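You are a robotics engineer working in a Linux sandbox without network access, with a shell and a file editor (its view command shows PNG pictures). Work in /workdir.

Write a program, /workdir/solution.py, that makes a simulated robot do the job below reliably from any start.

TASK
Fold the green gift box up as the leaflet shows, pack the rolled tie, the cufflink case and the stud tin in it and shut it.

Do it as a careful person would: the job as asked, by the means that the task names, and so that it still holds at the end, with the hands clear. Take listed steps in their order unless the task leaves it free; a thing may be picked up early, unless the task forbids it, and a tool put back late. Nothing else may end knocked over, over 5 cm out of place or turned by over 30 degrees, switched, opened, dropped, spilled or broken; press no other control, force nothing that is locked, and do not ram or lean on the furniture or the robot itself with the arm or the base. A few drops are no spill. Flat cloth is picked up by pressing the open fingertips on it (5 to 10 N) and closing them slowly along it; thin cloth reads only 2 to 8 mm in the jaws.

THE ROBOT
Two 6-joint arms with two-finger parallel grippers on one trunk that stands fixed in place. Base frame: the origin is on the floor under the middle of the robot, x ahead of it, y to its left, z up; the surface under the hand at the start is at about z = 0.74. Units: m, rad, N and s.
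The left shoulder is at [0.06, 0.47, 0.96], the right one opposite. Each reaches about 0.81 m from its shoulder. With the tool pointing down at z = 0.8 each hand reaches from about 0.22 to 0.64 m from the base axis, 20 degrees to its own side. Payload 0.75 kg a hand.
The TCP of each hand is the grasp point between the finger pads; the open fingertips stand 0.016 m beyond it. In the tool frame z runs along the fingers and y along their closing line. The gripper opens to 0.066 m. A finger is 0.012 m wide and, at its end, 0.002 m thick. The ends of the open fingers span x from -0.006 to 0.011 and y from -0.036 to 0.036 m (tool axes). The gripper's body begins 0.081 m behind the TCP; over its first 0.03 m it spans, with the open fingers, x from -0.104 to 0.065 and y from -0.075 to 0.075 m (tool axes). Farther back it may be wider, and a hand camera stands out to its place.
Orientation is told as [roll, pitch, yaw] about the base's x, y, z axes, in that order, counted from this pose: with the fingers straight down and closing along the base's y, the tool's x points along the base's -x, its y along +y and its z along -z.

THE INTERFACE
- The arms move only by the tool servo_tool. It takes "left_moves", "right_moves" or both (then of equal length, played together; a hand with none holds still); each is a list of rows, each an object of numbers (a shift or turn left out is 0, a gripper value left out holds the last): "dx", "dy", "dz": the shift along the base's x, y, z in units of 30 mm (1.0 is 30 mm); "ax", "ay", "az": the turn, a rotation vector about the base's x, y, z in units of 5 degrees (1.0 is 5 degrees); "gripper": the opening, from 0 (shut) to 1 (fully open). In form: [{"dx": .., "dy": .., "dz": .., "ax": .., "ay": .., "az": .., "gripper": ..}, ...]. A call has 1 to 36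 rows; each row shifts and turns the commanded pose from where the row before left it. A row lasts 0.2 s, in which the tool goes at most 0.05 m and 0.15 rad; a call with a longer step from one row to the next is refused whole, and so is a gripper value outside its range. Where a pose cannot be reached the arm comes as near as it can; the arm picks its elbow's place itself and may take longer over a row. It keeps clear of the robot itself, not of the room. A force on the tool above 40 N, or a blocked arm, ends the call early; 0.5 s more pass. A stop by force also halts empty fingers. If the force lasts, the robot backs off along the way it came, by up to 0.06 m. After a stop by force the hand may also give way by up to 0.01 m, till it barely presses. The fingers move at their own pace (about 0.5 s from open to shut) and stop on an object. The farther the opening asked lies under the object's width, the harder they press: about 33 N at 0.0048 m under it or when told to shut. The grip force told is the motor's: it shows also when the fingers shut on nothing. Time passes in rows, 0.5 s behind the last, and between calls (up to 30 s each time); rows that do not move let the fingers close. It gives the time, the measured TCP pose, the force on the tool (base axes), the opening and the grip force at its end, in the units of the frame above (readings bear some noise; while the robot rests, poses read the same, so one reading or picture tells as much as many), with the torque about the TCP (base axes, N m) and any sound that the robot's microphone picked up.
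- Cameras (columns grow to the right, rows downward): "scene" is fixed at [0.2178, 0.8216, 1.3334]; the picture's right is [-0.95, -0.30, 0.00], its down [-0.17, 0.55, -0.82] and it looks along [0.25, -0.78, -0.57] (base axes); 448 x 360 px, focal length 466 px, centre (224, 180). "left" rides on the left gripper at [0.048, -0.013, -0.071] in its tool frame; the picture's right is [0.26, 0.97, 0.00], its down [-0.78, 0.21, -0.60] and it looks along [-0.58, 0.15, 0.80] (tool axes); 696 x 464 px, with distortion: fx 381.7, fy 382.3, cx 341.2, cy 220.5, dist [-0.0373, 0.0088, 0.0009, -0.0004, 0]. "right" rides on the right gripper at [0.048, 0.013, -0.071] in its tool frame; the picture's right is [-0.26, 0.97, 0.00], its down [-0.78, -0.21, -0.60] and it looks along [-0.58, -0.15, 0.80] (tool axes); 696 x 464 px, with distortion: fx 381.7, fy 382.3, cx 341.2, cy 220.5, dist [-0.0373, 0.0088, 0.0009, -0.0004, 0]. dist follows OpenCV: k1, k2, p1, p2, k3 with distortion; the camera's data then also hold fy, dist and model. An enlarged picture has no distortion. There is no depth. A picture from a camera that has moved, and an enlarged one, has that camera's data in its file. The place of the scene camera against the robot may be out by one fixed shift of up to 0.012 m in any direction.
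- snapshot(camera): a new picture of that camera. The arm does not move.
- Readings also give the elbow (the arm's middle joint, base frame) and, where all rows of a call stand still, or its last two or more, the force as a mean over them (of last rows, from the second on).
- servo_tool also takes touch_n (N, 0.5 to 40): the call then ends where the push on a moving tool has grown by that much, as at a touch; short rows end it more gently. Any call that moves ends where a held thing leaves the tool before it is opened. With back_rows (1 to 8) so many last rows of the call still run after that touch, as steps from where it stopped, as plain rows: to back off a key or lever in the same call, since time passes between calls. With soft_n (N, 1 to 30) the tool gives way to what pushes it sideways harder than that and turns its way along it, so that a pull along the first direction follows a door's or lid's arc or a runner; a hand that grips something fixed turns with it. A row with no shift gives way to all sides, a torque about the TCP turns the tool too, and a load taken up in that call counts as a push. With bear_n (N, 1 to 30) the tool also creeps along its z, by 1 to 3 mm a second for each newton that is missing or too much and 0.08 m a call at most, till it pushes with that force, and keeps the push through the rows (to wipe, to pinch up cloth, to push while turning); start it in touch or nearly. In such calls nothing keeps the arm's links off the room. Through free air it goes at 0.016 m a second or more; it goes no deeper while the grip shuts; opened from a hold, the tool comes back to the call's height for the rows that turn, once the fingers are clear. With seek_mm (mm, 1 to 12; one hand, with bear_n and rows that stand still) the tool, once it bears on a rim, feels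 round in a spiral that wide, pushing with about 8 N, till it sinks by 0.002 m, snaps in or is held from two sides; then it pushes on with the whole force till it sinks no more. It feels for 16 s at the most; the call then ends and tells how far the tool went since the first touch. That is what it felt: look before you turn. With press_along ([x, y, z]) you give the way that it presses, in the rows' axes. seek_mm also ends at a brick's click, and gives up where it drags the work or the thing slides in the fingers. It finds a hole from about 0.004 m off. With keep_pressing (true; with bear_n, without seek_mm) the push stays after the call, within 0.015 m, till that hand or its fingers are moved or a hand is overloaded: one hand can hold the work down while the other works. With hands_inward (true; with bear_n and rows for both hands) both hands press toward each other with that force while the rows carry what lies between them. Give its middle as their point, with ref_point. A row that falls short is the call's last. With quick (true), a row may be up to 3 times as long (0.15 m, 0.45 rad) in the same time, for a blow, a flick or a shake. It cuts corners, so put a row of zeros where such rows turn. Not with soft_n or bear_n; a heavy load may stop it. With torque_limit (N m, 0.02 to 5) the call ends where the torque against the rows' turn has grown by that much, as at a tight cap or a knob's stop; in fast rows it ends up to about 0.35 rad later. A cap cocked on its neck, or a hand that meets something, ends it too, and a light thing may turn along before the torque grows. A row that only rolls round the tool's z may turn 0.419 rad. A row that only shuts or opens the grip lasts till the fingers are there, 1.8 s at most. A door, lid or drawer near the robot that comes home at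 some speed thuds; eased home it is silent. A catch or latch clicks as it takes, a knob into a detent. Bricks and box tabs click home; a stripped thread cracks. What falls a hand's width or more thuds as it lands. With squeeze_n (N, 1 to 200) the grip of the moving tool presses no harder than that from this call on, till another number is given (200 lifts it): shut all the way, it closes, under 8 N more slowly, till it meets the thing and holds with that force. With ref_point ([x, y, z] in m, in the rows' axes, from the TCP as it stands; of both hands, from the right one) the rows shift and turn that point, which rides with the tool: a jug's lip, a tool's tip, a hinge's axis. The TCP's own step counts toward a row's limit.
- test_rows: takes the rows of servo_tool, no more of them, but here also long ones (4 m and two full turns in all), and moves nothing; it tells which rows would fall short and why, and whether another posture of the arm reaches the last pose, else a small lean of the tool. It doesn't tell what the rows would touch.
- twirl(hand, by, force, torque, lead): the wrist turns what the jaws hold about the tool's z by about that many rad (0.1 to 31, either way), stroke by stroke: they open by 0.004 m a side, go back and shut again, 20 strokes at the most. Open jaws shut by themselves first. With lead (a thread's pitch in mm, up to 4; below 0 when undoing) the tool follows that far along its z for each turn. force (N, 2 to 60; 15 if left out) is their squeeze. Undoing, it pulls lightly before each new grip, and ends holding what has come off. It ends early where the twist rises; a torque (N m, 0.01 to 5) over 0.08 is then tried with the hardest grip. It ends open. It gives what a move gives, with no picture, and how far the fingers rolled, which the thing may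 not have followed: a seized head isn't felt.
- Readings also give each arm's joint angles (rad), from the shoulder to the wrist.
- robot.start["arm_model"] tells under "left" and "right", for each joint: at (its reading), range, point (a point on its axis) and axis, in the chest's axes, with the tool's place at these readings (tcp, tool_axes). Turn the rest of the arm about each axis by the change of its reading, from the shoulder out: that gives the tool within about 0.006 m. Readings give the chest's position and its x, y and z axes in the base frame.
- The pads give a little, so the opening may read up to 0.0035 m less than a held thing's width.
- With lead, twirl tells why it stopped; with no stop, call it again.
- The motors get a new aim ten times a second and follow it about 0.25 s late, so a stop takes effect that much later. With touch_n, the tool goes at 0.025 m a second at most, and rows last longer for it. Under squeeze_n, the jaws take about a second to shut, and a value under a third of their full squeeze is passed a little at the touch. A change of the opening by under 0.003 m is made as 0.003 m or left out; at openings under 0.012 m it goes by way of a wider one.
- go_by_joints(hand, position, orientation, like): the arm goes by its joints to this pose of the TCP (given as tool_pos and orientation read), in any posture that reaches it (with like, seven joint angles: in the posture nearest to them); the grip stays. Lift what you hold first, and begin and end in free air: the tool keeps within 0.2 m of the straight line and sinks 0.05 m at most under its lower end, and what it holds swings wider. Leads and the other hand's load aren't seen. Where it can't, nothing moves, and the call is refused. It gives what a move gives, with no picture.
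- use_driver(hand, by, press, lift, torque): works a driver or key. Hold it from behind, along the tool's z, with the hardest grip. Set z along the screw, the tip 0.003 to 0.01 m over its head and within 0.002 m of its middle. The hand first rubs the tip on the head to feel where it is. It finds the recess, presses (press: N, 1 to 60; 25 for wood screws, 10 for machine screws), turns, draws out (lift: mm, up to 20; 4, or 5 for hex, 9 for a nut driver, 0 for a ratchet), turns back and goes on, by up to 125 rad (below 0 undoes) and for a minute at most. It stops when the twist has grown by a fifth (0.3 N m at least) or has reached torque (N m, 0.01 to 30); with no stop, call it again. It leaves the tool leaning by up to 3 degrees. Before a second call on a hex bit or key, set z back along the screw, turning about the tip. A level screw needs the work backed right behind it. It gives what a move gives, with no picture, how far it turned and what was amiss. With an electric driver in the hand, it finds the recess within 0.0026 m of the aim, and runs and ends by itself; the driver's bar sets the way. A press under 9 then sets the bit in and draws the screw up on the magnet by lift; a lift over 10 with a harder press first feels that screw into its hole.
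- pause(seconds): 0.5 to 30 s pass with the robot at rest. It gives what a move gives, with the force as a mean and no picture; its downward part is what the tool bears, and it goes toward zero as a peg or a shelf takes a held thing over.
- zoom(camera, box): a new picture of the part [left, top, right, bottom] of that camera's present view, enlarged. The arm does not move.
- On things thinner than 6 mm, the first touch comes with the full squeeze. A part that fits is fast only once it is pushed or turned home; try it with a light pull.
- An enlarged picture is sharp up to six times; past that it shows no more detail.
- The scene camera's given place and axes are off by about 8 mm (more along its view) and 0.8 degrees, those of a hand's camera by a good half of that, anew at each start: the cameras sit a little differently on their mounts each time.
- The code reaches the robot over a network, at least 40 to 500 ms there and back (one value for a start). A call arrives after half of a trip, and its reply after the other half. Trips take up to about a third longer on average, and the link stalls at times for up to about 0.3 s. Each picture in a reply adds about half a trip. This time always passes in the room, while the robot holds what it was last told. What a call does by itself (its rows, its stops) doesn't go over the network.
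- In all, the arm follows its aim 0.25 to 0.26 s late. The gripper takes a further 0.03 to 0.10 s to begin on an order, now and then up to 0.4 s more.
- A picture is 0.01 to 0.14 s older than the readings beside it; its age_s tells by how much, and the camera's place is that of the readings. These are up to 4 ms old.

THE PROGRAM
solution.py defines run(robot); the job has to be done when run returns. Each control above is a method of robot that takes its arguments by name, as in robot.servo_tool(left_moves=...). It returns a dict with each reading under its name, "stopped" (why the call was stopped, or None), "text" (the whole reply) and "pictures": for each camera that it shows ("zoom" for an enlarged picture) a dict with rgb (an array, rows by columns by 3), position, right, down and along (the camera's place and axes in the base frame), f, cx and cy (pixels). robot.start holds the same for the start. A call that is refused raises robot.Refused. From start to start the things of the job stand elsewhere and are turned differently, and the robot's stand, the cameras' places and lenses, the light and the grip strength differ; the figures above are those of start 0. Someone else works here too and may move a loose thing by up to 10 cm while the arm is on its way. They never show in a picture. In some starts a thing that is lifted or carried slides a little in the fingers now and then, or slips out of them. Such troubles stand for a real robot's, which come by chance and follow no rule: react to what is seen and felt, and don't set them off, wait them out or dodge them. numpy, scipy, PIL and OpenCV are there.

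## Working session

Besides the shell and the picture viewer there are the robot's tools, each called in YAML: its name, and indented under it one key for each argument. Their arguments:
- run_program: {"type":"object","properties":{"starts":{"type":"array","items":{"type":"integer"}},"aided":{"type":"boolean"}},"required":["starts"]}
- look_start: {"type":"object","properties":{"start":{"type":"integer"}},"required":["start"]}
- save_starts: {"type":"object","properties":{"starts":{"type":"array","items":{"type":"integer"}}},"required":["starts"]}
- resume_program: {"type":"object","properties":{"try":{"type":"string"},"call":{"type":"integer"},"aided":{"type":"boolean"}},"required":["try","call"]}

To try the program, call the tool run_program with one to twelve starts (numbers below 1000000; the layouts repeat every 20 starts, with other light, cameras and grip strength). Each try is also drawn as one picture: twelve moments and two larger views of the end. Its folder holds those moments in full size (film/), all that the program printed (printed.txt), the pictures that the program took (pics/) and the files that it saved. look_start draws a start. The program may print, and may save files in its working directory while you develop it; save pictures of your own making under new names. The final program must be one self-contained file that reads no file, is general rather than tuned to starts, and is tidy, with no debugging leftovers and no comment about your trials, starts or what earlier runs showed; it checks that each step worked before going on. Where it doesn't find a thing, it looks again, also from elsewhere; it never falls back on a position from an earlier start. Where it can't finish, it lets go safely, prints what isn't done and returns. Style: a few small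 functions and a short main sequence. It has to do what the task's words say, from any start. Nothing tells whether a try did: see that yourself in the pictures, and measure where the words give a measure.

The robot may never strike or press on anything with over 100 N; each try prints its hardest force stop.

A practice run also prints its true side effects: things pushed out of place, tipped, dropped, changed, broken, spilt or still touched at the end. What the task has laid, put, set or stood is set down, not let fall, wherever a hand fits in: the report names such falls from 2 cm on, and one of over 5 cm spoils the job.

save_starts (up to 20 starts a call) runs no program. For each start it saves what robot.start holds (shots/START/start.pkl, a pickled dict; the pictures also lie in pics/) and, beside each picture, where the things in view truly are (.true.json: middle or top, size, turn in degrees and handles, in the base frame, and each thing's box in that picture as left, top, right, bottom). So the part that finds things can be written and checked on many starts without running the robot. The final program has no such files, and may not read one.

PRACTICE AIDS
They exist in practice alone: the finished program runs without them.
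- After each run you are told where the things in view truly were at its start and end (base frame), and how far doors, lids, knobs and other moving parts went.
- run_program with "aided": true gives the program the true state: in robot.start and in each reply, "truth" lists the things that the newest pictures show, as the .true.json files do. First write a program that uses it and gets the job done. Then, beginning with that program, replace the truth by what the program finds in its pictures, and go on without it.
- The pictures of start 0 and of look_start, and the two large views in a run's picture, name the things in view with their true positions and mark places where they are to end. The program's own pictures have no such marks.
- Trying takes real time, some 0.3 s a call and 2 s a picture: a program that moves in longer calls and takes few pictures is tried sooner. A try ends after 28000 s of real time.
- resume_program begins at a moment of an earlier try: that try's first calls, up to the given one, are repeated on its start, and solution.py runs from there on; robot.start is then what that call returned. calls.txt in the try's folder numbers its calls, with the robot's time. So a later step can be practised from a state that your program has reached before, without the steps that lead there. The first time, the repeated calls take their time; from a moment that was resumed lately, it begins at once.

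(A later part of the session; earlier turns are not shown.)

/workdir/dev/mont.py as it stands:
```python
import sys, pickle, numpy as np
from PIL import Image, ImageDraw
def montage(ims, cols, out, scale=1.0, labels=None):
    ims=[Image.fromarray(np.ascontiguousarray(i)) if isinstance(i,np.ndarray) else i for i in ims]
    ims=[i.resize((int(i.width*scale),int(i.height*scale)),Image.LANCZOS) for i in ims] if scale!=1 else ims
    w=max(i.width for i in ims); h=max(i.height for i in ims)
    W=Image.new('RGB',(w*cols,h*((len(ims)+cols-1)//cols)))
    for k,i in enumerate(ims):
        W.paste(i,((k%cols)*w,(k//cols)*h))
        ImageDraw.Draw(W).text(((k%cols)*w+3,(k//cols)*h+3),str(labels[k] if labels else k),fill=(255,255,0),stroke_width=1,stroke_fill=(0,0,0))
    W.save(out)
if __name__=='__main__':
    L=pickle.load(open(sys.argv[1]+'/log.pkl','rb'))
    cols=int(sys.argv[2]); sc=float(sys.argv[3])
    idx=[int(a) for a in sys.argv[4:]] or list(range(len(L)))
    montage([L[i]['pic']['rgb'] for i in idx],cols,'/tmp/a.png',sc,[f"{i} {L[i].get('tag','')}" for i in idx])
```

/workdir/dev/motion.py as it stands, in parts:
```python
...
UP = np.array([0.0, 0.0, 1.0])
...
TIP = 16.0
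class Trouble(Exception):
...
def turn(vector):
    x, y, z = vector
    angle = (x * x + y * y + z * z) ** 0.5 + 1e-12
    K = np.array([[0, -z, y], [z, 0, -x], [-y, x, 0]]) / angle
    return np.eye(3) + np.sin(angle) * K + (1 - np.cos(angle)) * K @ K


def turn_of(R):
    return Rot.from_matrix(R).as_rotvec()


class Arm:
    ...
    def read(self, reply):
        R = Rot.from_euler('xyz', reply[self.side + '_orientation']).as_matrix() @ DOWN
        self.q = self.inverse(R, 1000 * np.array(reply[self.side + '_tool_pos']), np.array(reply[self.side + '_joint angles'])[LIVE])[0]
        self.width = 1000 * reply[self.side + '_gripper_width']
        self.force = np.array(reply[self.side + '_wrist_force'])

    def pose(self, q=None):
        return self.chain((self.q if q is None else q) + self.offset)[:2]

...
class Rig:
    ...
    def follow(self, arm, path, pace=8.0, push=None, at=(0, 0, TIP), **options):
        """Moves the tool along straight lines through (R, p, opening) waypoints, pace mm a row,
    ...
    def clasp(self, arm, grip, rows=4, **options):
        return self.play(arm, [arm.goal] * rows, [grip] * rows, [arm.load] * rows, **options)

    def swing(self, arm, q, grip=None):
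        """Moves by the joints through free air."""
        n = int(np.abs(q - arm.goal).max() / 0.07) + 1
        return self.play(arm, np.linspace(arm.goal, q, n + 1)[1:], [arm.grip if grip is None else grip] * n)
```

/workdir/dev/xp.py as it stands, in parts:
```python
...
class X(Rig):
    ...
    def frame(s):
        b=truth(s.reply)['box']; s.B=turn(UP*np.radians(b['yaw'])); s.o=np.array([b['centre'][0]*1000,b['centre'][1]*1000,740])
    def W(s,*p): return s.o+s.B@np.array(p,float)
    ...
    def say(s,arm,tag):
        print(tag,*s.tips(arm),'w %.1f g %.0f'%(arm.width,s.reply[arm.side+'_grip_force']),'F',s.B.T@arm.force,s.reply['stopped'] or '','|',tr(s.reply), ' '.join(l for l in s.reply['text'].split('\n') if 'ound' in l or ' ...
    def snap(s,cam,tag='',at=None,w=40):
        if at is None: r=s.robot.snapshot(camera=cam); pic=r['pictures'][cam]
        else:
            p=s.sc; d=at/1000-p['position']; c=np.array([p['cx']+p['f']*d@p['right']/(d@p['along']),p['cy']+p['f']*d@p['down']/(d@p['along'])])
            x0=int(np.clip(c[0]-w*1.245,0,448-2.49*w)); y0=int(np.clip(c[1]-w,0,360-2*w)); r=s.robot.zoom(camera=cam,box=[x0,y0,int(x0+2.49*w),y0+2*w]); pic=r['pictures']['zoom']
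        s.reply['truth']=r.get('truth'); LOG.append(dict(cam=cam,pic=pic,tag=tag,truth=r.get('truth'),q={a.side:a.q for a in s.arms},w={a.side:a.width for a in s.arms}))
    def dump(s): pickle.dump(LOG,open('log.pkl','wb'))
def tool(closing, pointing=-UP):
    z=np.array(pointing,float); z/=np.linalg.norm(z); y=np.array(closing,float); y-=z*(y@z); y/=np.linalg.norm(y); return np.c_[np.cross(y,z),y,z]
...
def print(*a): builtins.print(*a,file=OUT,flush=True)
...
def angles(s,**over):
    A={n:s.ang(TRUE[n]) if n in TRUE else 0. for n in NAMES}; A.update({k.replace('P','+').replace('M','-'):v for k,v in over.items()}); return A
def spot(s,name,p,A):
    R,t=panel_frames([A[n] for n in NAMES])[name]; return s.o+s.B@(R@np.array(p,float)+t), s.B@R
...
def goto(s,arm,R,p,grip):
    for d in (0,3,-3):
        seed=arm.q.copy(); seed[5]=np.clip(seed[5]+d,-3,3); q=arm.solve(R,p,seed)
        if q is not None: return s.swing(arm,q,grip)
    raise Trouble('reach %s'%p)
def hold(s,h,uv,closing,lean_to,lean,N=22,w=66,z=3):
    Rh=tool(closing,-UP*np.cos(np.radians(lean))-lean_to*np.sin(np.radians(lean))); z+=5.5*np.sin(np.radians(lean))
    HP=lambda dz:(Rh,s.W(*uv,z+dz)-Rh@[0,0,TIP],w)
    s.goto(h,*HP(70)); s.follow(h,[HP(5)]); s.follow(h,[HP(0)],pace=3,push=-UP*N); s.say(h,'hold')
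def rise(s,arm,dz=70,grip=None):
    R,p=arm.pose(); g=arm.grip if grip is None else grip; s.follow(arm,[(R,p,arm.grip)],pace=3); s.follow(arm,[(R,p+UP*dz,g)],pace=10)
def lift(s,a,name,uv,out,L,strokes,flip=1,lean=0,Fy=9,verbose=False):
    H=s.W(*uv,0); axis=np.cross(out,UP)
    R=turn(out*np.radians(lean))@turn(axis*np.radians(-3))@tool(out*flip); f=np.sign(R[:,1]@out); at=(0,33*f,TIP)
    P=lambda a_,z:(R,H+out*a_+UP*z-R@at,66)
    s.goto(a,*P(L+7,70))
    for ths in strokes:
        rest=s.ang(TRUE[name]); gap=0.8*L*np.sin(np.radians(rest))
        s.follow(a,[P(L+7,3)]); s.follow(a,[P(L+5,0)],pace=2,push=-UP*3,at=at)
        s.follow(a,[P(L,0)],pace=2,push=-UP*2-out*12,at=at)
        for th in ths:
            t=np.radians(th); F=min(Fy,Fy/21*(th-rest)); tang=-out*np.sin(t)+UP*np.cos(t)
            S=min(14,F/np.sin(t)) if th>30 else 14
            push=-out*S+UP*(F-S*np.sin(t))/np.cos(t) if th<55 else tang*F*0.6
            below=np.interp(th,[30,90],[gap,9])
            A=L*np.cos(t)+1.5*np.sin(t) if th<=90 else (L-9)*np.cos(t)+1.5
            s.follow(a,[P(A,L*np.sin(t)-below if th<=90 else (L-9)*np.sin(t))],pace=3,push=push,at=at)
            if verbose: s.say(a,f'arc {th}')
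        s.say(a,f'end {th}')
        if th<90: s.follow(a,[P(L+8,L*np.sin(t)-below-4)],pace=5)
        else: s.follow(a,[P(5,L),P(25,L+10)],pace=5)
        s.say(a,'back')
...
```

run_program:
  starts: [18]
  aided: true

```text
start 18: the program ran to its end; ended at 129 s after 55 calls; force stops 2, the hardest at 46 N; side effects: gift box is still touched; picture: runs/026_start18/film.png
truly, at the start (base frame, m): green gift box middle [0.387, 0.006, 0.741], turned -13.0 degrees; rolled tie middle [0.572, -0.323, 0.757], turned 171.0 degrees; green gift box inside top [0.387, 0.007, 0.743], turned -13.0 degrees; cufflink case middle [0.317, -0.36, 0.753], turned 135.0 degrees; stud tin middle [0.565, -0.128, 0.751], turned -126.0 degrees; green gift box left side middle [0.274, 0.033, 0.741], turned to 0.0 degrees (shut 90.0, open 0.0); green gift box left front ear middle [0.25, -0.072, 0.741], turned to -0.0 degrees (shut 90.0, open 0.0); green gift box left back ear middle [0.299, 0.135, 0.741], turned to 0.0 degrees (shut 90.0, open 0.0); green gift box inner wall middle [0.35, -0.15, 0.741], turned to 0.0 degrees (shut 90.0, open 0.0); green gift box front wall middle [0.362, -0.097, 0.741], turned to -0.0 degrees (shut 90.0, open 0.0); green gift box back wall middle [0.411, 0.109, 0.741], turned to -0.0 degrees (shut 90.0, open 0.0); green gift box wall top middle [0.356, -0.124, 0.741], turned to -0.0 degrees (shut 90.0, open 0.0); green gift box right side middle [0.499, -0.021, 0.741], turned to 0.0 degrees (shut 90.0, open 0.0); green gift box left lid wing middle [0.333, 0.234, 0.741], turned to 0.0 degrees (shut 90.0, open 0.0); green gift box right front ear middle [0.474, -0.125, 0.741], turned to -0.0 degrees (shut 90.0, open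 0.0); green gift box lid middle [0.434, 0.207, 0.741], turned to 0.0 degrees (shut 90.0, open 0.0)
truly, at the end (base frame, m): green gift box middle [0.369, 0.014, 0.742], turned -24.0 degrees; rolled tie middle [0.572, -0.323, 0.757], turned 171.0 degrees; green gift box inside top [0.37, 0.015, 0.743], turned -24.0 degrees; cufflink case middle [0.317, -0.36, 0.753], turned 135.0 degrees; stud tin middle [0.565, -0.128, 0.751], turned -126.0 degrees; green gift box right front ear middle [0.431, -0.132, 0.742], turned to 0.0 degrees (shut 90.0, open 0.0); green gift box back wall middle [0.413, 0.11, 0.742], turned to -0.0 degrees (shut 90.0, open 0.0); green gift box left side middle [0.264, 0.061, 0.742], turned to 0.1 degrees (shut 90.0, open 0.0); green gift box right side middle [0.475, -0.034, 0.742], turned to -0.0 degrees (shut 90.0, open 0.0); green gift box left back ear middle [0.307, 0.157, 0.742], turned to 0.0 degrees (shut 90.0, open 0.0); green gift box front wall middle [0.326, -0.083, 0.742], turned to 0.0 degrees (shut 90.0, open 0.0); green gift box right back ear middle [0.518, 0.063, 0.742], turned to 0.0 degrees (shut 90.0, open 0.0); green gift box wall top middle [0.315, -0.108, 0.742], turned to 0.0 degrees (shut 90.0, open 0.0); green gift box inner wall middle [0.304, -0.132, 0.742], turned to 0.0 degrees (shut 90.0, open 0.0); green gift box lid middle [0.454, 0.202, 0.742], turned to 0.0 degrees (shut 90.0, open 0.0); green gift box left lid wing middle [0.359, 0.248, 0.742], turned to 0.0 degrees (shut 90.0, open 0.0)
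truly, parts that move: green gift box left side turns from 90 (shut) to 0 (open) degrees: 0 at the start, 0 to 0.1 on the way, 0.1 at the end; green gift box left front ear turns from 90 (shut) to 0 (open) degrees: -0 at the start, -0 to -0 on the way, 0 at the end; green gift box left back ear turns from 90 (shut) to 0 (open) degrees: 0 at the start, 0 to 0 on the way, 0 at the end; green gift box inner wall turns from 90 (shut) to 0 (open) degrees: 0 at the start, 0 to 0 on the way, 0 at the end; green gift box front wall turns from 90 (shut) to 0 (open) degrees: -0 at the start, -0 to -0 on the way, 0 at the end; green gift box back wall turns from 90 (shut) to 0 (open) degrees: -0 at the start, -0.1 to -0 on the way, -0 at the end; green gift box wall top turns from 90 (shut) to 0 (open) degrees: -0 at the start, -0 to -0 on the way, 0 at the end; green gift box right side turns from 90 (shut) to 0 (open) degrees: 0 at the start, -0.4 to 0.9 on the way, -0 at the end
```

```bash
cd /workdir; cat runs/026_start18/out.txt; python3 dev/mont.py runs/026_start18 3 0.8
```

```text
hold [-56.4  27.1   6.6] [ 9.3 26.9  6.5] w 65.7 g 0 F [-3.1  5.8 35.4]  | box [0.387, 0.006, 0.741] -13.0 tilt 0  
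arc 10 [ 70.7 -60.7   5.6] [136.5 -61.8   0.9] w 66.0 g 0 F [ 1.4  0.2 -0.1] stopped in row 3 (left hand): the force on the tool passed its limit at 45 N (the readings are from after the stop); the commanded pose is now the measured one | box [0.385, 0.004, 0.741] -14.0 tilt 0 RS=0.8 
arc 20 [ 38.9 -47.4  13.5] [104.5 -45.2   6.8] w 66.0 g 0 F [ 7.7 10.9 -5.1]  | box [0.365, 0.014, 0.742] -17.0 tilt 0 RS=0.9 
arc 30 [ 34.9 -48.1  20. ] [100.5 -45.8  12.9] w 66.0 g 0 F [10.7 15.5 -4.3]  | box [0.365, 0.014, 0.742] -17.0 tilt 0 RS=0.9 
end 30 [ 34.9 -48.1  20. ] [100.5 -45.8  12.9] w 66.0 g 0 F [10.7 15.5 -4.3]  | box [0.365, 0.014, 0.742] -17.0 tilt 0 RS=0.9 
back [ 82.  -58.2  22.6] [147.9 -57.8  19.1] w 66.0 g 0 F [-13.2 -17.6   2.5]  | box [0.365, 0.014, 0.742] -17.0 tilt 0 RS=0.9 
arc 16 [ 42.4 -51.6   7.7] [108.  -50.2   0.7] w 66.0 g 0 F [ 2.2 -2.2 -4.4]  | box [0.36, 0.016, 0.741] -18.0 tilt 0  
arc 24 [ 37.7 -47.3  17.8] [103.3 -45.2  10.9] w 66.0 g 0 F [12.1 18.9 -5.1]  | box [0.358, 0.017, 0.742] -19.0 tilt 0  
arc 32 [ 35.  -47.3  21.4] [100.6 -45.2  14.6] w 66.0 g 0 F [13.  20.  -4.5]  | box [0.358, 0.017, 0.741] -19.0 tilt 0  
arc 40 [ 31.1 -47.9  22.7] [ 96.7 -45.8  15.9] w 66.0 g 0 F [12.5 19.9 -5.5]  | box [0.358, 0.017, 0.741] -19.0 tilt 0  
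arc 50 [ 31.5 -50.1  26.9] [ 97.1 -48.3  20.6] w 66.0 g 0 F [11.9 19.9 -4.1]  | box [0.358, 0.017, 0.741] -19.0 tilt 0  
arc 60 [ 42.2 -53.4  37.8] [108.1 -52.7  33.6] w 66.0 g 0 F [10.9 18.8 -3.6]  | box [0.358, 0.017, 0.741] -19.0 tilt 0  
arc 75 [ 28.2 -52.9  39.1] [ 94.  -51.8  34.6] w 66.0 g 0 F [11.8 18.  -4.2]  | box [0.358, 0.017, 0.741] -19.0 tilt 0  
arc 90 [ 14.4 -53.7  37.8] [ 80.2 -53.   32.9] w 66.0 g 0 F [ 7.2 11.5 -3.7]  | box [0.358, 0.017, 0.741] -19.0 tilt 0  
arc 105 [  3.2 -54.7  33.9] [ 69.  -54.2  28.8] w 66.0 g 0 F [10.7 16.9 -4.8]  | box [0.358, 0.017, 0.741] -19.0 tilt 0  
arc 120 [ -5.2 -55.9  29.3] [ 60.6 -55.3  24.2] w 66.0 g 0 F [ 4.   6.4 -4.3]  | box [0.358, 0.017, 0.741] -19.0 tilt 0  
arc 135 [-12.  -58.4  20.7] [ 53.8 -58.1  15.7] w 66.0 g 0 F [ 8.9 16.7 -4. ]  | box [0.358, 0.017, 0.741] -19.0 tilt 0  
end 135 [-12.  -58.4  20.7] [ 53.8 -58.1  15.7] w 66.0 g 0 F [ 8.9 16.7 -4. ]  | box [0.358, 0.017, 0.741] -19.0 tilt 0  
back [ 52.4 -57.5  61.7] [118.4 -57.4  58.7] w 66.0 g 0 F [-11.5 -15.7   0.4]  | box [0.358, 0.017, 0.741] -19.0 tilt 0  
ear 30 [146.3 -93.8   3.6] [146.3 -93.8   3.6] w 0.0 g 0 F [0.2 0.5 0.4] stopped in row 4 (right hand): the force on the tool passed its limit at 46 N (the readings are from after the stop); the commanded pose is now the measured one | box [0.367, 0.026, 0.741] -19.0 tilt 0  
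   off [ 144.5 -101.6    2.7] [ 144.5 -101.6    2.7] w 0.0 g 0 F [-10.4 -22.3  28. ]  | box [0.376, 0.031, 0.742] -21.0 tilt 0  
ear 60 [ 139.3 -106.1   15.4] [ 139.3 -106.1   15.4] w 0.0 g 0 F [ -6.7 -12.1   2.2]  | box [0.373, 0.023, 0.742] -23.0 tilt 0  
   off [ 136.2 -119.     2.5] [ 136.2 -119.     2.5] w 0.0 g 0 F [-1.7  1.  27.6]  | box [0.373, 0.023, 0.742] -23.0 tilt 0  
ear 90 [142.5 -91.5  18.8] [142.5 -91.5  18.8] w 0.0 g 0 F [ -8.3 -13.6   1.9]  | box [0.374, 0.02, 0.742] -22.0 tilt 0  
   off [ 135.8 -120.9    2.8] [ 135.8 -120.9    2.8] w 0.0 g 0 F [ 2.7  6.8 17.9]  | box [0.374, 0.02, 0.742] -22.0 tilt 0  
ear 90 [141.2 -90.6  23.8] [141.2 -90.6  23.8] w 0.0 g 0 F [ -8.5 -13.2   2.6]  | box [0.374, 0.02, 0.742] -22.0 tilt 0  
   off [ 136.2 -120.2    2.7] [ 136.2 -120.2    2.7] w 0.0 g 0 F [ 2.3  8.5 16. ]  | box [0.374, 0.019, 0.742] -22.0 tilt 0  
ear 120 [140.7 -71.3  18. ] [140.7 -71.3  18. ] w 0.0 g 0 F [ -7.7 -15.4   2.1]  | box [0.374, 0.019, 0.742] -22.0 tilt 0  
   off [ 136.4 -120.1    3. ] [ 136.4 -120.1    3. ] w 0.0 g 0 F [4.9 9.6 9.9]  | box [0.374, 0.019, 0.742] -22.0 tilt 0  
ear 135 [139.4 -62.6  11.8] [139.4 -62.6  11.8] w 0.0 g 0 F [ -7.9 -16.1   2.2]  | box [0.374, 0.019, 0.742] -22.0 tilt 0  
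   off [ 136.4 -120.5    2.9] [ 136.4 -120.5    2.9] w 0.0 g 0 F [ 8.  12.9 -4.2]  | box [0.374, 0.019, 0.742] -22.0 tilt 0  
ear 150 [138.7 -53.8   6. ] [138.7 -53.8   6. ] w 0.0 g 0 F [ -7.8 -16.3   2.1]  | box [0.374, 0.019, 0.742] -22.0 tilt 0  
   off [ 134.5 -119.4    5.3] [ 134.5 -119.4    5.3] w 0.0 g 0 F [ 7.7 13.  -5.9]  | box [0.374, 0.019, 0.742] -22.0 tilt 0  
ear 170 [142.2 -46.    3.1] [142.3 -46.    3.1] w 0.1 g 1 F [ -8.6 -17.4  10.3]  | box [0.377, 0.022, 0.742] -22.0 tilt 0  
   off [ 133.7 -116.1    3. ] [ 133.8 -116.1    3. ] w 0.1 g 0 F [ 7.4 13.6 -4.3]  | box [0.369, 0.014, 0.742] -24.0 tilt 0  
```

```bash
cd /workdir; python3 - <<'EOF'
s=open('dev/motion.py').read()
s=s.replace('''    def swing(self''','''    def ease(self, arm):
        """Leaves a push to the joints' friction, so that the motors bear only the push itself."""
        arm.sense = np.zeros(6)
        return self.clasp(arm, arm.grip, rows=1)

    def swing(self''')
open('dev/motion.py','w').write(s)
s=open('dev/xp.py').read()
s=s.replace("push=-UP*N); s.say(h,'hold')","push=-UP*N); s.say(h,'hold'); s.ease(h); s.say(h,'eased')").replace("N=22,w=66","N=20,w=66")
s+='''
def play(s,*a,**k):
    ok=Rig.play(s,*a,**k)
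    if not ok and not k.get('touch_n'): s.say(a[0],'STOP'); s.dump(); raise Trouble(s.reply['stopped'])
    return ok
X.play=play
'''
open('dev/xp.py','w').write(s)
EOF
```

```text
(no output)
```

run_program:
  starts: [18]
  aided: true

```text
start 18: the program ran to its end; ended at 129 s after 56 calls; force stops 0; side effects: gift box is still touched; picture: runs/027_start18/film.png
truly, at the start (base frame, m): green gift box middle [0.387, 0.006, 0.741], turned -13.0 degrees; rolled tie middle [0.572, -0.323, 0.757], turned 171.0 degrees; green gift box inside top [0.387, 0.007, 0.743], turned -13.0 degrees; cufflink case middle [0.317, -0.36, 0.753], turned 135.0 degrees; stud tin middle [0.565, -0.128, 0.751], turned -126.0 degrees; green gift box left side middle [0.274, 0.033, 0.741], turned to 0.0 degrees (shut 90.0, open 0.0); green gift box left front ear middle [0.25, -0.072, 0.741], turned to -0.0 degrees (shut 90.0, open 0.0); green gift box left back ear middle [0.299, 0.135, 0.741], turned to 0.0 degrees (shut 90.0, open 0.0); green gift box inner wall middle [0.35, -0.15, 0.741], turned to 0.0 degrees (shut 90.0, open 0.0); green gift box front wall middle [0.362, -0.097, 0.741], turned to -0.0 degrees (shut 90.0, open 0.0); green gift box back wall middle [0.411, 0.109, 0.741], turned to -0.0 degrees (shut 90.0, open 0.0); green gift box wall top middle [0.356, -0.124, 0.741], turned to -0.0 degrees (shut 90.0, open 0.0); green gift box right side middle [0.499, -0.021, 0.741], turned to 0.0 degrees (shut 90.0, open 0.0); green gift box left lid wing middle [0.333, 0.234, 0.741], turned to 0.0 degrees (shut 90.0, open 0.0); green gift box right front ear middle [0.474, -0.125, 0.741], turned to -0.0 degrees (shut 90.0, open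 0.0); green gift box lid middle [0.434, 0.207, 0.741], turned to 0.0 degrees (shut 90.0, open 0.0)
truly, at the end (base frame, m): green gift box middle [0.382, 0.002, 0.741], turned -16.0 degrees; rolled tie middle [0.572, -0.323, 0.757], turned 171.0 degrees; green gift box inside top [0.383, 0.003, 0.743], turned -16.0 degrees; cufflink case middle [0.317, -0.36, 0.753], turned 135.0 degrees; stud tin middle [0.565, -0.128, 0.751], turned -126.0 degrees; green gift box back wall middle [0.412, 0.103, 0.741], turned to 0.0 degrees (shut 90.0, open 0.0); green gift box right front ear middle [0.44, -0.094, 0.778], turned to 95.1 degrees (shut 90.0, open 0.0); green gift box left side middle [0.271, 0.034, 0.742], turned to 0.0 degrees (shut 90.0, open 0.0); green gift box left back ear middle [0.301, 0.135, 0.742], turned to 0.1 degrees (shut 90.0, open 0.0); green gift box right side middle [0.484, -0.028, 0.761], turned to 53.3 degrees (shut 90.0, open 0.0); green gift box front wall middle [0.352, -0.1, 0.742], turned to -0.0 degrees (shut 90.0, open 0.0); green gift box right back ear middle [0.513, 0.073, 0.761], turned to -0.1 degrees (shut 90.0, open 0.0); green gift box wall top middle [0.345, -0.126, 0.742], turned to 0.1 degrees (shut 90.0, open 0.0); green gift box inner wall middle [0.337, -0.152, 0.742], turned to -0.0 degrees (shut 90.0, open 0.0); green gift box left front ear middle [0.241, -0.069, 0.742], turned to 0.0 degrees (shut 90.0, open 0.0); green gift box lid middle [0.44, 0.199, 0.742], turned to -0.0 degrees (shut 90.0, open 0.0)
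truly, parts that move: green gift box left side turns from 90 (shut) to 0 (open) degrees: 0 at the start, 0 to 0 on the way, 0 at the end; green gift box left front ear turns from 90 (shut) to 0 (open) degrees: -0 at the start, -0 to -0 on the way, 0 at the end; green gift box left back ear turns from 90 (shut) to 0 (open) degrees: 0 at the start, 0 to 0.1 on the way, 0.1 at the end; green gift box inner wall turns from 90 (shut) to 0 (open) degrees: 0 at the start, 0 to 0 on the way, -0 at the end; green gift box front wall turns from 90 (shut) to 0 (open) degrees: -0 at the start, -0 to -0 on the way, -0 at the end; green gift box back wall turns from 90 (shut) to 0 (open) degrees: -0 at the start, -0 to -0 on the way, 0 at the end; green gift box wall top turns from 90 (shut) to 0 (open) degrees: -0 at the start, -0 to 0.1 on the way, 0.1 at the end; green gift box right side turns from 90 (shut) to 0 (open) degrees: 0 at the start, 0 to 134.1 on the way, 53.3 at the end
```

```bash
cd /workdir; cat runs/027_start18/out.txt; python3 dev/mont.py runs/027_start18 3 0.8
```

```text
hold [-56.2  26.8   6.7] [ 9.6 26.4  6.7] w 65.8 g 0 F [ 1.6  2.5 30.9]  | box [0.387, 0.006, 0.741] -13.0 tilt 0  
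eased [-56.1  26.8   6.6] [ 9.7 26.5  6.5] w 65.8 g 0 F [-9.   6.4 25.7]  | box [0.387, 0.006, 0.741] -13.0 tilt 0  
arc 10 [ 68.5 -62.2   5.7] [134.3 -63.2   1.1] w 66.0 g 1 F [19.3  3.9 -6.4]  | box [0.383, 0.004, 0.741] -15.0 tilt 0 RS=0.7 
arc 20 [ 67.6 -62.1  13.3] [133.4 -63.3   8.5] w 66.0 g 0 F [23.6 13.4 -8.3]  | box [0.383, 0.004, 0.741] -15.0 tilt 0 RS=9.5 
arc 30 [ 65.5 -62.2  20.9] [131.5 -63.4  16.3] w 66.1 g 0 F [13.5 -2.  -6.7]  | box [0.383, 0.004, 0.741] -15.0 tilt 0 RS=18.8 
end 30 [ 65.5 -62.2  20.9] [131.5 -63.4  16.3] w 66.1 g 0 F [13.5 -2.  -6.7]  | box [0.383, 0.004, 0.741] -15.0 tilt 0 RS=18.8 
back [ 84.3 -58.7  23.9] [150.2 -58.5  20.8] w 66.0 g 0 F [-13.2 -18.    2.2]  | box [0.383, 0.004, 0.741] -15.0 tilt 0 RS=3.1 
arc 16 [ 65.4 -59.4  10.4] [131.3 -60.3   5.7] w 66.0 g 0 F [14.3  1.3 -5.4]  | box [0.381, 0.002, 0.741] -16.0 tilt 0 RS=9.7 
arc 24 [ 64.4 -59.7  16. ] [130.2 -60.6  11.1] w 66.0 g 0 F [23.3 13.2 -7. ]  | box [0.381, 0.002, 0.741] -16.0 tilt 0 RS=16.4 
arc 32 [ 61.3 -59.5  23.5] [127.2 -60.4  18.8] w 66.0 g 0 F [21.7 11.9 -3.9]  | box [0.381, 0.002, 0.741] -16.0 tilt 0 RS=26.5 
arc 40 [ 59.5 -59.1  27.1] [125.3 -60.2  22.4] w 66.0 g 0 F [24.9 13.4 -2.3]  | box [0.381, 0.002, 0.741] -16.0 tilt 0 RS=31.1 
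arc 50 [ 55.8 -59.2  32. ] [121.7 -60.3  27.9] w 66.0 g 0 F [17.2  8.  -3.6]  | box [0.381, 0.002, 0.741] -16.0 tilt 0 RS=39.0 
arc 60 [ 53.2 -59.6  35.1] [119.1 -60.1  31.5] w 66.0 g 0 F [16.7 19.3 -5.9]  | box [0.381, 0.002, 0.741] -16.0 tilt 0 RS=44.7 
arc 75 [ 42.1 -59.1  43.5] [108.  -59.7  40.4] w 66.0 g 0 F [16.8 14.7 -2.1]  | box [0.381, 0.002, 0.741] -16.0 tilt 0 RS=61.7 
arc 90 [ 24.9 -57.   41. ] [ 90.8 -57.3  37.6] w 66.0 g 0 F [14.7 15.3 -1.8]  | box [0.381, 0.002, 0.741] -16.0 tilt 0 RS=83.9 
arc 105 [ 14.3 -56.3  41. ] [ 80.1 -56.7  37.4] w 66.0 g 0 F [13.5 15.  -1.7]  | box [0.381, 0.002, 0.741] -16.0 tilt 0 RS=99.2 
arc 120 [  4.  -56.3  37.5] [ 69.9 -56.1  33.8] w 66.0 g 0 F [11.3 15.3  0.1]  | box [0.381, 0.002, 0.741] -16.0 tilt 0 RS=116.7 
arc 135 [ -4.6 -56.6  31. ] [ 61.2 -56.3  27.3] w 66.0 g 0 F [10.  15.1  1.7]  | box [0.381, 0.002, 0.741] -16.0 tilt 0 RS=134.1 
end 135 [ -4.6 -56.6  31. ] [ 61.2 -56.3  27.3] w 66.0 g 0 F [10.  15.1  1.7]  | box [0.381, 0.002, 0.741] -16.0 tilt 0 RS=134.1 
back [ 53.4 -57.7  63. ] [119.3 -58.2  59.8] w 66.0 g 0 F [-11.7 -16.6   0.1]  | box [0.381, 0.002, 0.741] -16.0 tilt 0 RS=68.5 
ear 30 [ 100.6 -119.7   28.6] [ 100.6 -119.7   28.6] w 0.0 g 15 F [10.5 11.9 -5.3]  | box [0.381, 0.002, 0.741] -16.0 tilt 0 RS=85.1 RFe=12.2 
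   off [ 109.9 -113.4   34.9] [ 109.9 -113.4   34.9] w 0.0 g 15 F [ -7.3 -11.6   1.4]  | box [0.381, 0.002, 0.741] -16.0 tilt 0 RS=74.3 RFe=3.1 
ear 60 [  81.  -111.2   35.7] [  81.  -111.2   35.7] w 0.0 g 15 F [-0.  -5.4 -6.9]  | box [0.381, 0.002, 0.741] -16.0 tilt 0 RS=93.1 RFe=37.2 
   off [  92.8 -115.8   32. ] [  92.8 -115.8   32. ] w 0.0 g 15 F [ -7.5 -11.8   2.9]  | box [0.381, 0.002, 0.741] -16.0 tilt 0 RS=84.4 RFe=27.9 
ear 90 [ 59.1 -89.3  35.1] [ 59.1 -89.3  35.1] w 0.0 g 15 F [ -6.2 -13.3   2.4]  | box [0.381, 0.002, 0.741] -16.0 tilt 0 RS=89.6 RFe=95.8 
   off [  87.5 -117.8   29.8] [  87.5 -117.8   29.8] w 0.0 g 15 F [ -8.4 -10.3   1.7]  | box [0.381, 0.002, 0.741] -16.0 tilt 0 RS=67.9 RFe=56.7 
ear 90 [ 74.1 -90.9  40.1] [ 74.1 -90.9  40.1] w 0.0 g 15 F [ -5.9 -14.    1.3]  | box [0.382, 0.002, 0.741] -16.0 tilt 0 RS=74.9 RFe=92.7 
   off [ 100.7 -118.    30.2] [ 100.7 -118.    30.2] w 0.0 g 15 F [ -7.2 -11.    2.1]  | box [0.382, 0.002, 0.741] -16.0 tilt 0 RS=68.5 RFe=49.1 
ear 120 [ 74.6 -68.9  37.6] [ 74.6 -68.9  37.6] w 0.0 g 15 F [ -7.6 -14.6   2. ]  | box [0.382, 0.002, 0.741] -16.0 tilt 0 RS=73.9 RFe=133.3 
   off [  93.1 -116.5   33.9] [  93.1 -116.5   33.9] w 0.0 g 15 F [-6.3 -9.7  2.6]  | box [0.382, 0.002, 0.741] -16.0 tilt 0 RS=66.0 RFe=68.0 
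ear 135 [ 78.9 -59.2  36.9] [ 78.9 -59.2  36.9] w 0.0 g 15 F [ -7.2 -15.9   2.2]  | box [0.382, 0.002, 0.741] -16.0 tilt 0 RS=69.0 RFe=144.0 
   off [  94.1 -115.9   33.5] [  94.1 -115.9   33.5] w 0.0 g 15 F [-5.7 -8.6  1.5]  | box [0.382, 0.002, 0.741] -16.0 tilt 0 RS=63.0 RFe=76.4 
ear 150 [ 87.1 -48.6  34.5] [ 87.1 -48.6  34.5] w 0.0 g 15 F [ -9.1 -16.5   1. ]  | box [0.382, 0.002, 0.741] -16.0 tilt 0 RS=62.3 RFe=155.8 
   off [  96.8 -118.1   31. ] [  96.8 -118.1   31. ] w 0.0 g 15 F [1.6 3.5 1.5]  | box [0.382, 0.002, 0.741] -16.0 tilt 0 RS=58.9 RFe=84.0 
ear 170 [100.7 -41.7  27.6] [100.7 -41.7  27.6] w 0.0 g 15 F [-10.6 -17.2   2. ]  | box [0.382, 0.002, 0.741] -16.0 tilt 0 RS=55.1 RFe=172.0 
   off [  97.9 -112.8   34.7] [  97.9 -112.8   34.7] w 0.0 g 15 F [ 8.6 13.5 -4. ]  | box [0.382, 0.002, 0.741] -16.0 tilt 0 RS=53.3 RFe=95.1 
```

```bash
cd /workdir
python3 - <<'EOF'
s=open('dev/xp.py').read()
s=s.replace('''            push=-out*S+UP*(F-S*np.sin(t))/np.cos(t) if th<55 else tang*F*0.6''','''            push=-out*S+UP*(1.2*F-S*np.sin(t))/np.cos(t) if th<55 else tang*(F*0.6+np.interp(th,[130,150],[0,extra]))''').replace("Fy=9,verbose","Fy=9,extra=7,verbose")
s=s.replace("(L-9)*np.sin(t))],pace=3","(L-9)*np.sin(t)+1.5-1.5*np.cos(t))],pace=3")
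s=s.replace("else: s.follow(a,[P(5,L),P(25,L+10)],pace=5)","else: s.follow(a,[P(-0.6*L,L*0.9),P(0,L+8),P(15,L+15)],pace=6)")
s+='''
def ear(s,a,name,R,to=165,verbose=False):
    sg=1 if name[-1]=='+' else -1; vv=-116 if name[0]=='f' else 111; A=s.angles()
    def E(al,z=0):
        p,Q=s.spot(name,(sg*137.5,vv,0),{**A,name:al}); n=-Q[:,2]*[1,1,0]; n/=np.linalg.norm(n)
        return R,p+n*8+UP*(z-18+TIP),0
    s.goto(a,*E(-20,50)); s.follow(a,[E(-20)])
    s.follow(a,[E(x) for x in np.linspace(-20,to,14)[1:]],pace=6); s.say(a,f'ear {name}')
    s.follow(a,[E(to-25,12),E(to-40,50)],pace=6); s.say(a,'   off')
X.ear=ear
'''
open('dev/xp.py','w').write(s)
EOF
cat > solution.py <<'EOF'
import sys; sys.path.insert(0,'/workdir/dev')
from xp import *
def run(robot):
    r=X(robot); a,h=r.right,r.left
    u,v,_=r.B.T
    try:
        r.follow(a,[(a.pose()[0],np.array([380,-250,1000.]),66)],pace=30)
        r.hold(h,(0,25),u,v,30,w=54)
        S=((10,20,30),(16,24,32,40,50,60,75,90,105,120,135,150,165))
        r.lift(a,'side+',(91.5,-58),u,48,S,verbose=True)
        r.rise(a,40); r.frame(); r.snap('scene',at=r.W(90,-80,20)); u,v,_=r.B.T
        r.lift(a,'side-',(-91.5,-45),-u,48,S,flip=-1,verbose=True)
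        r.rise(a,40); r.frame(); r.snap('scene',at=r.W(0,-80,20))
        r.ear(a,'fear-',tool(u)); r.frame()
        r.ear(a,'fear+',tool(u)); r.snap('scene',at=r.W(0,-80,20)); r.snap('right')
    finally: r.dump()
EOF
```

```text
(no output)
```

run_program:
  starts: [18]
  aided: true

```text
start 18: the program crashed; ended at 66 s after 34 calls; force stops 0; side effects: gift box is still touched; picture: runs/028_start18/film.png
truly, at the start (base frame, m): green gift box middle [0.387, 0.006, 0.741], turned -13.0 degrees; rolled tie middle [0.572, -0.323, 0.757], turned 171.0 degrees; green gift box inside top [0.387, 0.007, 0.743], turned -13.0 degrees; cufflink case middle [0.317, -0.36, 0.753], turned 135.0 degrees; stud tin middle [0.565, -0.128, 0.751], turned -126.0 degrees; green gift box left side middle [0.274, 0.033, 0.741], turned to 0.0 degrees (shut 90.0, open 0.0); green gift box left front ear middle [0.25, -0.072, 0.741], turned to -0.0 degrees (shut 90.0, open 0.0); green gift box left back ear middle [0.299, 0.135, 0.741], turned to 0.0 degrees (shut 90.0, open 0.0); green gift box inner wall middle [0.35, -0.15, 0.741], turned to 0.0 degrees (shut 90.0, open 0.0); green gift box front wall middle [0.362, -0.097, 0.741], turned to -0.0 degrees (shut 90.0, open 0.0); green gift box back wall middle [0.411, 0.109, 0.741], turned to -0.0 degrees (shut 90.0, open 0.0); green gift box wall top middle [0.356, -0.124, 0.741], turned to -0.0 degrees (shut 90.0, open 0.0); green gift box right side middle [0.499, -0.021, 0.741], turned to 0.0 degrees (shut 90.0, open 0.0); green gift box left lid wing middle [0.333, 0.234, 0.741], turned to 0.0 degrees (shut 90.0, open 0.0); green gift box right front ear middle [0.474, -0.125, 0.741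], turned to -0.0 degrees (shut 90.0, open 0.0); green gift box lid middle [0.434, 0.207, 0.741], turned to 0.0 degrees (shut 90.0, open 0.0)
truly, at the end (base frame, m): green gift box middle [0.382, 0.004, 0.741], turned -16.0 degrees; rolled tie middle [0.572, -0.323, 0.757], turned 171.0 degrees; green gift box inside top [0.382, 0.006, 0.743], turned -16.0 degrees; cufflink case middle [0.317, -0.36, 0.753], turned 135.0 degrees; stud tin middle [0.565, -0.128, 0.751], turned -126.0 degrees; green gift box back wall middle [0.412, 0.106, 0.742], turned to 0.0 degrees (shut 90.0, open 0.0); green gift box left side middle [0.271, 0.036, 0.742], turned to 0.0 degrees (shut 90.0, open 0.0); green gift box right side middle [0.493, -0.028, 0.742], turned to 0.0 degrees (shut 90.0, open 0.0); green gift box left back ear middle [0.301, 0.137, 0.742], turned to 0.0 degrees (shut 90.0, open 0.0); green gift box right back ear middle [0.522, 0.073, 0.742], turned to 0.1 degrees (shut 90.0, open 0.0); green gift box right front ear middle [0.463, -0.131, 0.742], turned to 0.0 degrees (shut 90.0, open 0.0); green gift box front wall middle [0.352, -0.098, 0.742], turned to 0.0 degrees (shut 90.0, open 0.0); green gift box wall top middle [0.345, -0.124, 0.742], turned to -0.0 degrees (shut 90.0, open 0.0); green gift box lid middle [0.44, 0.202, 0.742], turned to -0.0 degrees (shut 90.0, open 0.0); green gift box left front ear middle [0.241, -0.067, 0.742], turned to 0.0 degrees (shut 90.0, open 0.0); green gift box inner wall middle [0.337, -0.15, 0.742], turned to -0.0 degrees (shut 90.0, open 0.0)
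truly, parts that move: green gift box left side turns from 90 (shut) to 0 (open) degrees: 0 at the start, 0 to 0 on the way, 0 at the end; green gift box left front ear turns from 90 (shut) to 0 (open) degrees: -0 at the start, -0 to -0 on the way, 0 at the end; green gift box left back ear turns from 90 (shut) to 0 (open) degrees: 0 at the start, 0 to 0.1 on the way, 0 at the end; green gift box inner wall turns from 90 (shut) to 0 (open) degrees: 0 at the start, 0 to 0 on the way, -0 at the end; green gift box front wall turns from 90 (shut) to 0 (open) degrees: -0 at the start, -0 to -0 on the way, 0 at the end; green gift box back wall turns from 90 (shut) to 0 (open) degrees: -0 at the start, -0 to -0 on the way, 0 at the end; green gift box wall top turns from 90 (shut) to 0 (open) degrees: -0 at the start, -0 to -0 on the way, -0 at the end; green gift box right side turns from 90 (shut) to 0 (open) degrees: 0 at the start, 0 to 13.9 on the way, 0 at the end
Traceback (most recent call last):
  File "solution.py", line 12, in run
    r.lift(a,'side-',(-91.5,-45),-u,48,S,flip=-1,verbose=True)
    ~~~~~~^^^^^^^^^^^^^^^^^^^^^^^^^^^^^^^^^^^^^^^^^^^^^^^^^^^^
  File "/workdir/dev/xp.py", line 69, in lift
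    s.goto(a,*P(L+7,70))
    ~~~~~~^^^^^^^^^^^^^^
  File "/workdir/dev/xp.py", line 58, in goto
    raise Trouble('reach %s'%p)
motion.Trouble: reach [259.6  -7.7 827.7]
```

```bash
cd /workdir; cat runs/028_start18/out.txt | cut -c1-190; python3 dev/mont.py runs/028_start18 2 1
```

```text
hold [-31.   25.7   6.6] [22.9 25.4  6.6] w 53.9 g 0 F [-8.9  3.8 29.2]  | box [0.387, 0.006, 0.741] -13.0 tilt 0  
eased [-31.1  25.6   6.7] [22.8 25.3  6.5] w 53.9 g 0 F [-8.   4.3 23.3]  | box [0.387, 0.006, 0.741] -13.0 tilt 0  
arc 10 [ 68.3 -61.6   7.8] [134.1 -62.3   3. ] w 66.0 g 1 F [11.2 -6.2 -6. ]  | box [0.383, 0.005, 0.741] -15.0 tilt 0 RS=2.9 
arc 20 [ 51.5 -50.2  21.4] [117.2 -49.7  15.8] w 66.0 g 0 F [12.5 19.9 -5.2]  | box [0.383, 0.005, 0.741] -15.0 tilt 0  
arc 30 [ 37.8 -45.9  25.7] [103.4 -44.1  19.6] w 66.0 g 0 F [ 9.  14.3 -5.7]  | box [0.383, 0.005, 0.741] -15.0 tilt 0  
end 30 [ 37.8 -45.9  25.7] [103.4 -44.1  19.6] w 66.0 g 0 F [ 9.  14.3 -5.7]  | box [0.383, 0.005, 0.741] -15.0 tilt 0  
back [ 84.9 -58.8  24.3] [150.8 -58.7  21. ] w 66.0 g 0 F [-13.3 -18.4   2.2]  | box [0.383, 0.005, 0.741] -15.0 tilt 0  
arc 16 [ 65.  -57.1  16.8] [130.8 -57.5  11.8] w 66.0 g 0 F [10.6 -2.4 -7.1]  | box [0.382, 0.004, 0.741] -16.0 tilt 0 RS=13.9 
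arc 24 [ 42.6 -42.3  29.7] [108.3 -40.5  23.6] w 66.0 g 0 F [ 8.3 14.2 -5.7]  | box [0.382, 0.004, 0.741] -16.0 tilt 0  
arc 32 [ 38.7 -44.8  33.7] [104.4 -42.9  27.5] w 66.0 g 0 F [13.9 19.7 -4.9]  | box [0.382, 0.004, 0.741] -16.0 tilt 0  
arc 40 [ 35.1 -44.6  35.1] [100.7 -42.5  28.7] w 66.0 g 0 F [13.4 19.6 -3.2]  | box [0.382, 0.004, 0.741] -16.0 tilt 0  
arc 50 [ 36.  -46.8  40.8] [101.7 -45.   35.5] w 66.0 g 0 F [ 2.7  3.6 -5.4]  | box [0.382, 0.004, 0.741] -16.0 tilt 0  
arc 60 [ 45.8 -51.6  45.8] [111.7 -50.7  42. ] w 66.0 g 0 F [11.3 18.1 -4.3]  | box [0.382, 0.004, 0.741] -16.0 tilt 0  
arc 75 [ 30.8 -51.4  47.1] [ 96.6 -50.5  42.8] w 66.0 g 0 F [11.7 17.6 -3.8]  | box [0.382, 0.004, 0.741] -16.0 tilt 0  
arc 90 [ 17.7 -50.9  45.1] [ 83.5 -50.4  40.9] w 66.0 g 0 F [10.  17.3 -5. ]  | box [0.382, 0.004, 0.741] -16.0 tilt 0  
arc 105 [  7.3 -53.3  42.8] [ 73.2 -52.7  38.5] w 66.0 g 0 F [11.  16.7 -4.1]  | box [0.382, 0.004, 0.741] -16.0 tilt 0  
arc 120 [ -1.3 -53.7  39.9] [ 64.5 -53.   35.6] w 66.0 g 0 F [ 7.9 12.6 -3.1]  | box [0.382, 0.004, 0.741] -16.0 tilt 0  
arc 135 [-11.3 -56.8  29.6] [ 54.6 -56.3  24.7] w 66.0 g 0 F [ 9.3 16.7 -4.8]  | box [0.382, 0.004, 0.741] -16.0 tilt 0  
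arc 150 [-22.  -60.5  17.8] [ 43.7 -59.8  12.5] w 66.0 g 0 F [2.1 2.1 3.5]  | box [0.382, 0.004, 0.741] -16.0 tilt 0  
arc 165 [-20.1 -63.9   7.8] [ 45.1 -63.4   3.3] w 65.4 g 0 F [1.5 6.6 8.7]  | box [0.382, 0.004, 0.741] -16.0 tilt 0  
end 165 [-20.1 -63.9   7.8] [ 45.1 -63.4   3.3] w 65.4 g 0 F [1.5 6.6 8.7]  | box [0.382, 0.004, 0.741] -16.0 tilt 0  
back [ 44.8 -54.5  74.7] [110.8 -54.7  71.9] w 66.0 g 0 F [-11.8 -16.6   0.7]  | box [0.382, 0.004, 0.741] -16.0 tilt 0  
```

```bash
cd /workdir
cat > solution.py <<'EOF'
import sys; sys.path.insert(0,'/workdir/dev')
from xp import *
def drag(r,h,uv,goal,N,mu,lean=20):
    r.frame(); u,v,_=r.B.T; o0=r.o; y0=np.arctan2(u[1],u[0]); y1=np.radians(goal[2]); o1=np.array([goal[0],goal[1],740.])
    r.hold(h,uv,u,v,lean,N=N)
    R0,p0=h.pose(h.goal); d=o1-o0; way=d/(np.linalg.norm(d)+1e-9)*(np.linalg.norm(d)>5)
    for k in (0.0,0.33,0.67,1):
        Q=turn(UP*(y1-y0)*k); r.follow(h,[(Q@R0,o0+d*k+Q@(p0-o0),66)],pace=6,push=-UP*N+way*mu*N); R,p=h.pose(); 
        print('   cmd',o0+d*k,np.degrees(y0+(y1-y0)*k),'lag',p-(o0+d*k+Q@(p0-o0)),'turned',np.degrees(turn_of(R@R0.T))[2].round(1)); r.say(h,f'drag {k}')
    r.follow(h,[(Q@R0,o0+d*k+Q@(p0-o0),66)],pace=6,push=-UP*N); r.rise(h,50); r.say(h,'up')
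def run(robot):
    r=X(robot); a,h=r.right,r.left
    try:
        r.follow(a,[(a.pose()[0],np.array([380,-250,1000.]),66)],pace=30)
        drag(r,h,(0,30),(387,6,2),12,0.4)
        drag(r,h,(0,30),(387,90,15),12,0.4)
        drag(r,h,(0,105),(320,40,0),12,0.4)
    finally: r.dump()
EOF
```

```text
(no output)
```

run_program:
  starts: [18]
  aided: true

```text
start 18: the program ran to its end; ended at 60 s after 34 calls; force stops 0; side effects: none; picture: runs/029_start18/film.png
truly, at the start (base frame, m): green gift box middle [0.387, 0.006, 0.741], turned -13.0 degrees; rolled tie middle [0.572, -0.323, 0.757], turned 171.0 degrees; green gift box inside top [0.387, 0.007, 0.743], turned -13.0 degrees; cufflink case middle [0.317, -0.36, 0.753], turned 135.0 degrees; stud tin middle [0.565, -0.128, 0.751], turned -126.0 degrees; green gift box left side middle [0.274, 0.033, 0.741], turned to 0.0 degrees (shut 90.0, open 0.0); green gift box left front ear middle [0.25, -0.072, 0.741], turned to -0.0 degrees (shut 90.0, open 0.0); green gift box left back ear middle [0.299, 0.135, 0.741], turned to 0.0 degrees (shut 90.0, open 0.0); green gift box inner wall middle [0.35, -0.15, 0.741], turned to 0.0 degrees (shut 90.0, open 0.0); green gift box front wall middle [0.362, -0.097, 0.741], turned to -0.0 degrees (shut 90.0, open 0.0); green gift box back wall middle [0.411, 0.109, 0.741], turned to -0.0 degrees (shut 90.0, open 0.0); green gift box wall top middle [0.356, -0.124, 0.741], turned to -0.0 degrees (shut 90.0, open 0.0); green gift box right side middle [0.499, -0.021, 0.741], turned to 0.0 degrees (shut 90.0, open 0.0); green gift box left lid wing middle [0.333, 0.234, 0.741], turned to 0.0 degrees (shut 90.0, open 0.0); green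 gift box right front ear middle [0.474, -0.125, 0.741], turned to -0.0 degrees (shut 90.0, open 0.0); green gift box lid middle [0.434, 0.207, 0.741], turned to 0.0 degrees (shut 90.0, open 0.0)
truly, at the end (base frame, m): green gift box middle [0.328, 0.038, 0.742], turned -4.0 degrees; rolled tie middle [0.572, -0.323, 0.757], turned 171.0 degrees; green gift box inside top [0.328, 0.039, 0.743], turned -4.0 degrees; cufflink case middle [0.317, -0.36, 0.753], turned 135.0 degrees; stud tin middle [0.565, -0.128, 0.751], turned -126.0 degrees; green gift box back wall middle [0.335, 0.143, 0.742], turned to -0.0 degrees (shut 90.0, open 0.0); green gift box lid middle [0.342, 0.243, 0.741], turned to 0.0 degrees (shut 90.0, open 0.0); green gift box left back ear middle [0.22, 0.151, 0.742], turned to 0.0 degrees (shut 90.0, open 0.0); green gift box left lid wing middle [0.237, 0.254, 0.742], turned to 0.0 degrees (shut 90.0, open 0.0); green gift box right back ear middle [0.45, 0.134, 0.742], turned to 0.0 degrees (shut 90.0, open 0.0); green gift box left side middle [0.212, 0.046, 0.742], turned to 0.0 degrees (shut 90.0, open 0.0); green gift box right lid wing middle [0.448, 0.239, 0.742], turned to 0.0 degrees (shut 90.0, open 0.0); green gift box right side middle [0.443, 0.029, 0.742], turned to 0.0 degrees (shut 90.0, open 0.0); green gift box lid flap middle [0.349, 0.339, 0.741], turned to 0.0 degrees (shut 90.0, open 0.0); green gift box front wall middle [0.32, -0.068, 0.742], turned to 0.0 degrees (shut 90.0, open 0.0); green gift box wall top middle [0.318, -0.095, 0.742], turned to -0.0 degrees (shut 90.0, open 0.0)
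truly, parts that move: green gift box left side turns from 90 (shut) to 0 (open) degrees: 0 at the start, 0 to 0 on the way, 0 at the end; green gift box left front ear turns from 90 (shut) to 0 (open) degrees: -0 at the start, -0 to -0 on the way, 0 at the end; green gift box left back ear turns from 90 (shut) to 0 (open) degrees: 0 at the start, 0 to 0 on the way, 0 at the end; green gift box inner wall turns from 90 (shut) to 0 (open) degrees: 0 at the start, 0 to 0 on the way, -0 at the end; green gift box front wall turns from 90 (shut) to 0 (open) degrees: -0 at the start, -0 to 0.1 on the way, 0 at the end; green gift box back wall turns from 90 (shut) to 0 (open) degrees: -0 at the start, -0 to -0 on the way, -0 at the end; green gift box wall top turns from 90 (shut) to 0 (open) degrees: -0 at the start, -0 to -0 on the way, -0 at the end; green gift box right side turns from 90 (shut) to 0 (open) degrees: 0 at the start, 0 to 0 on the way, 0 at the end
```

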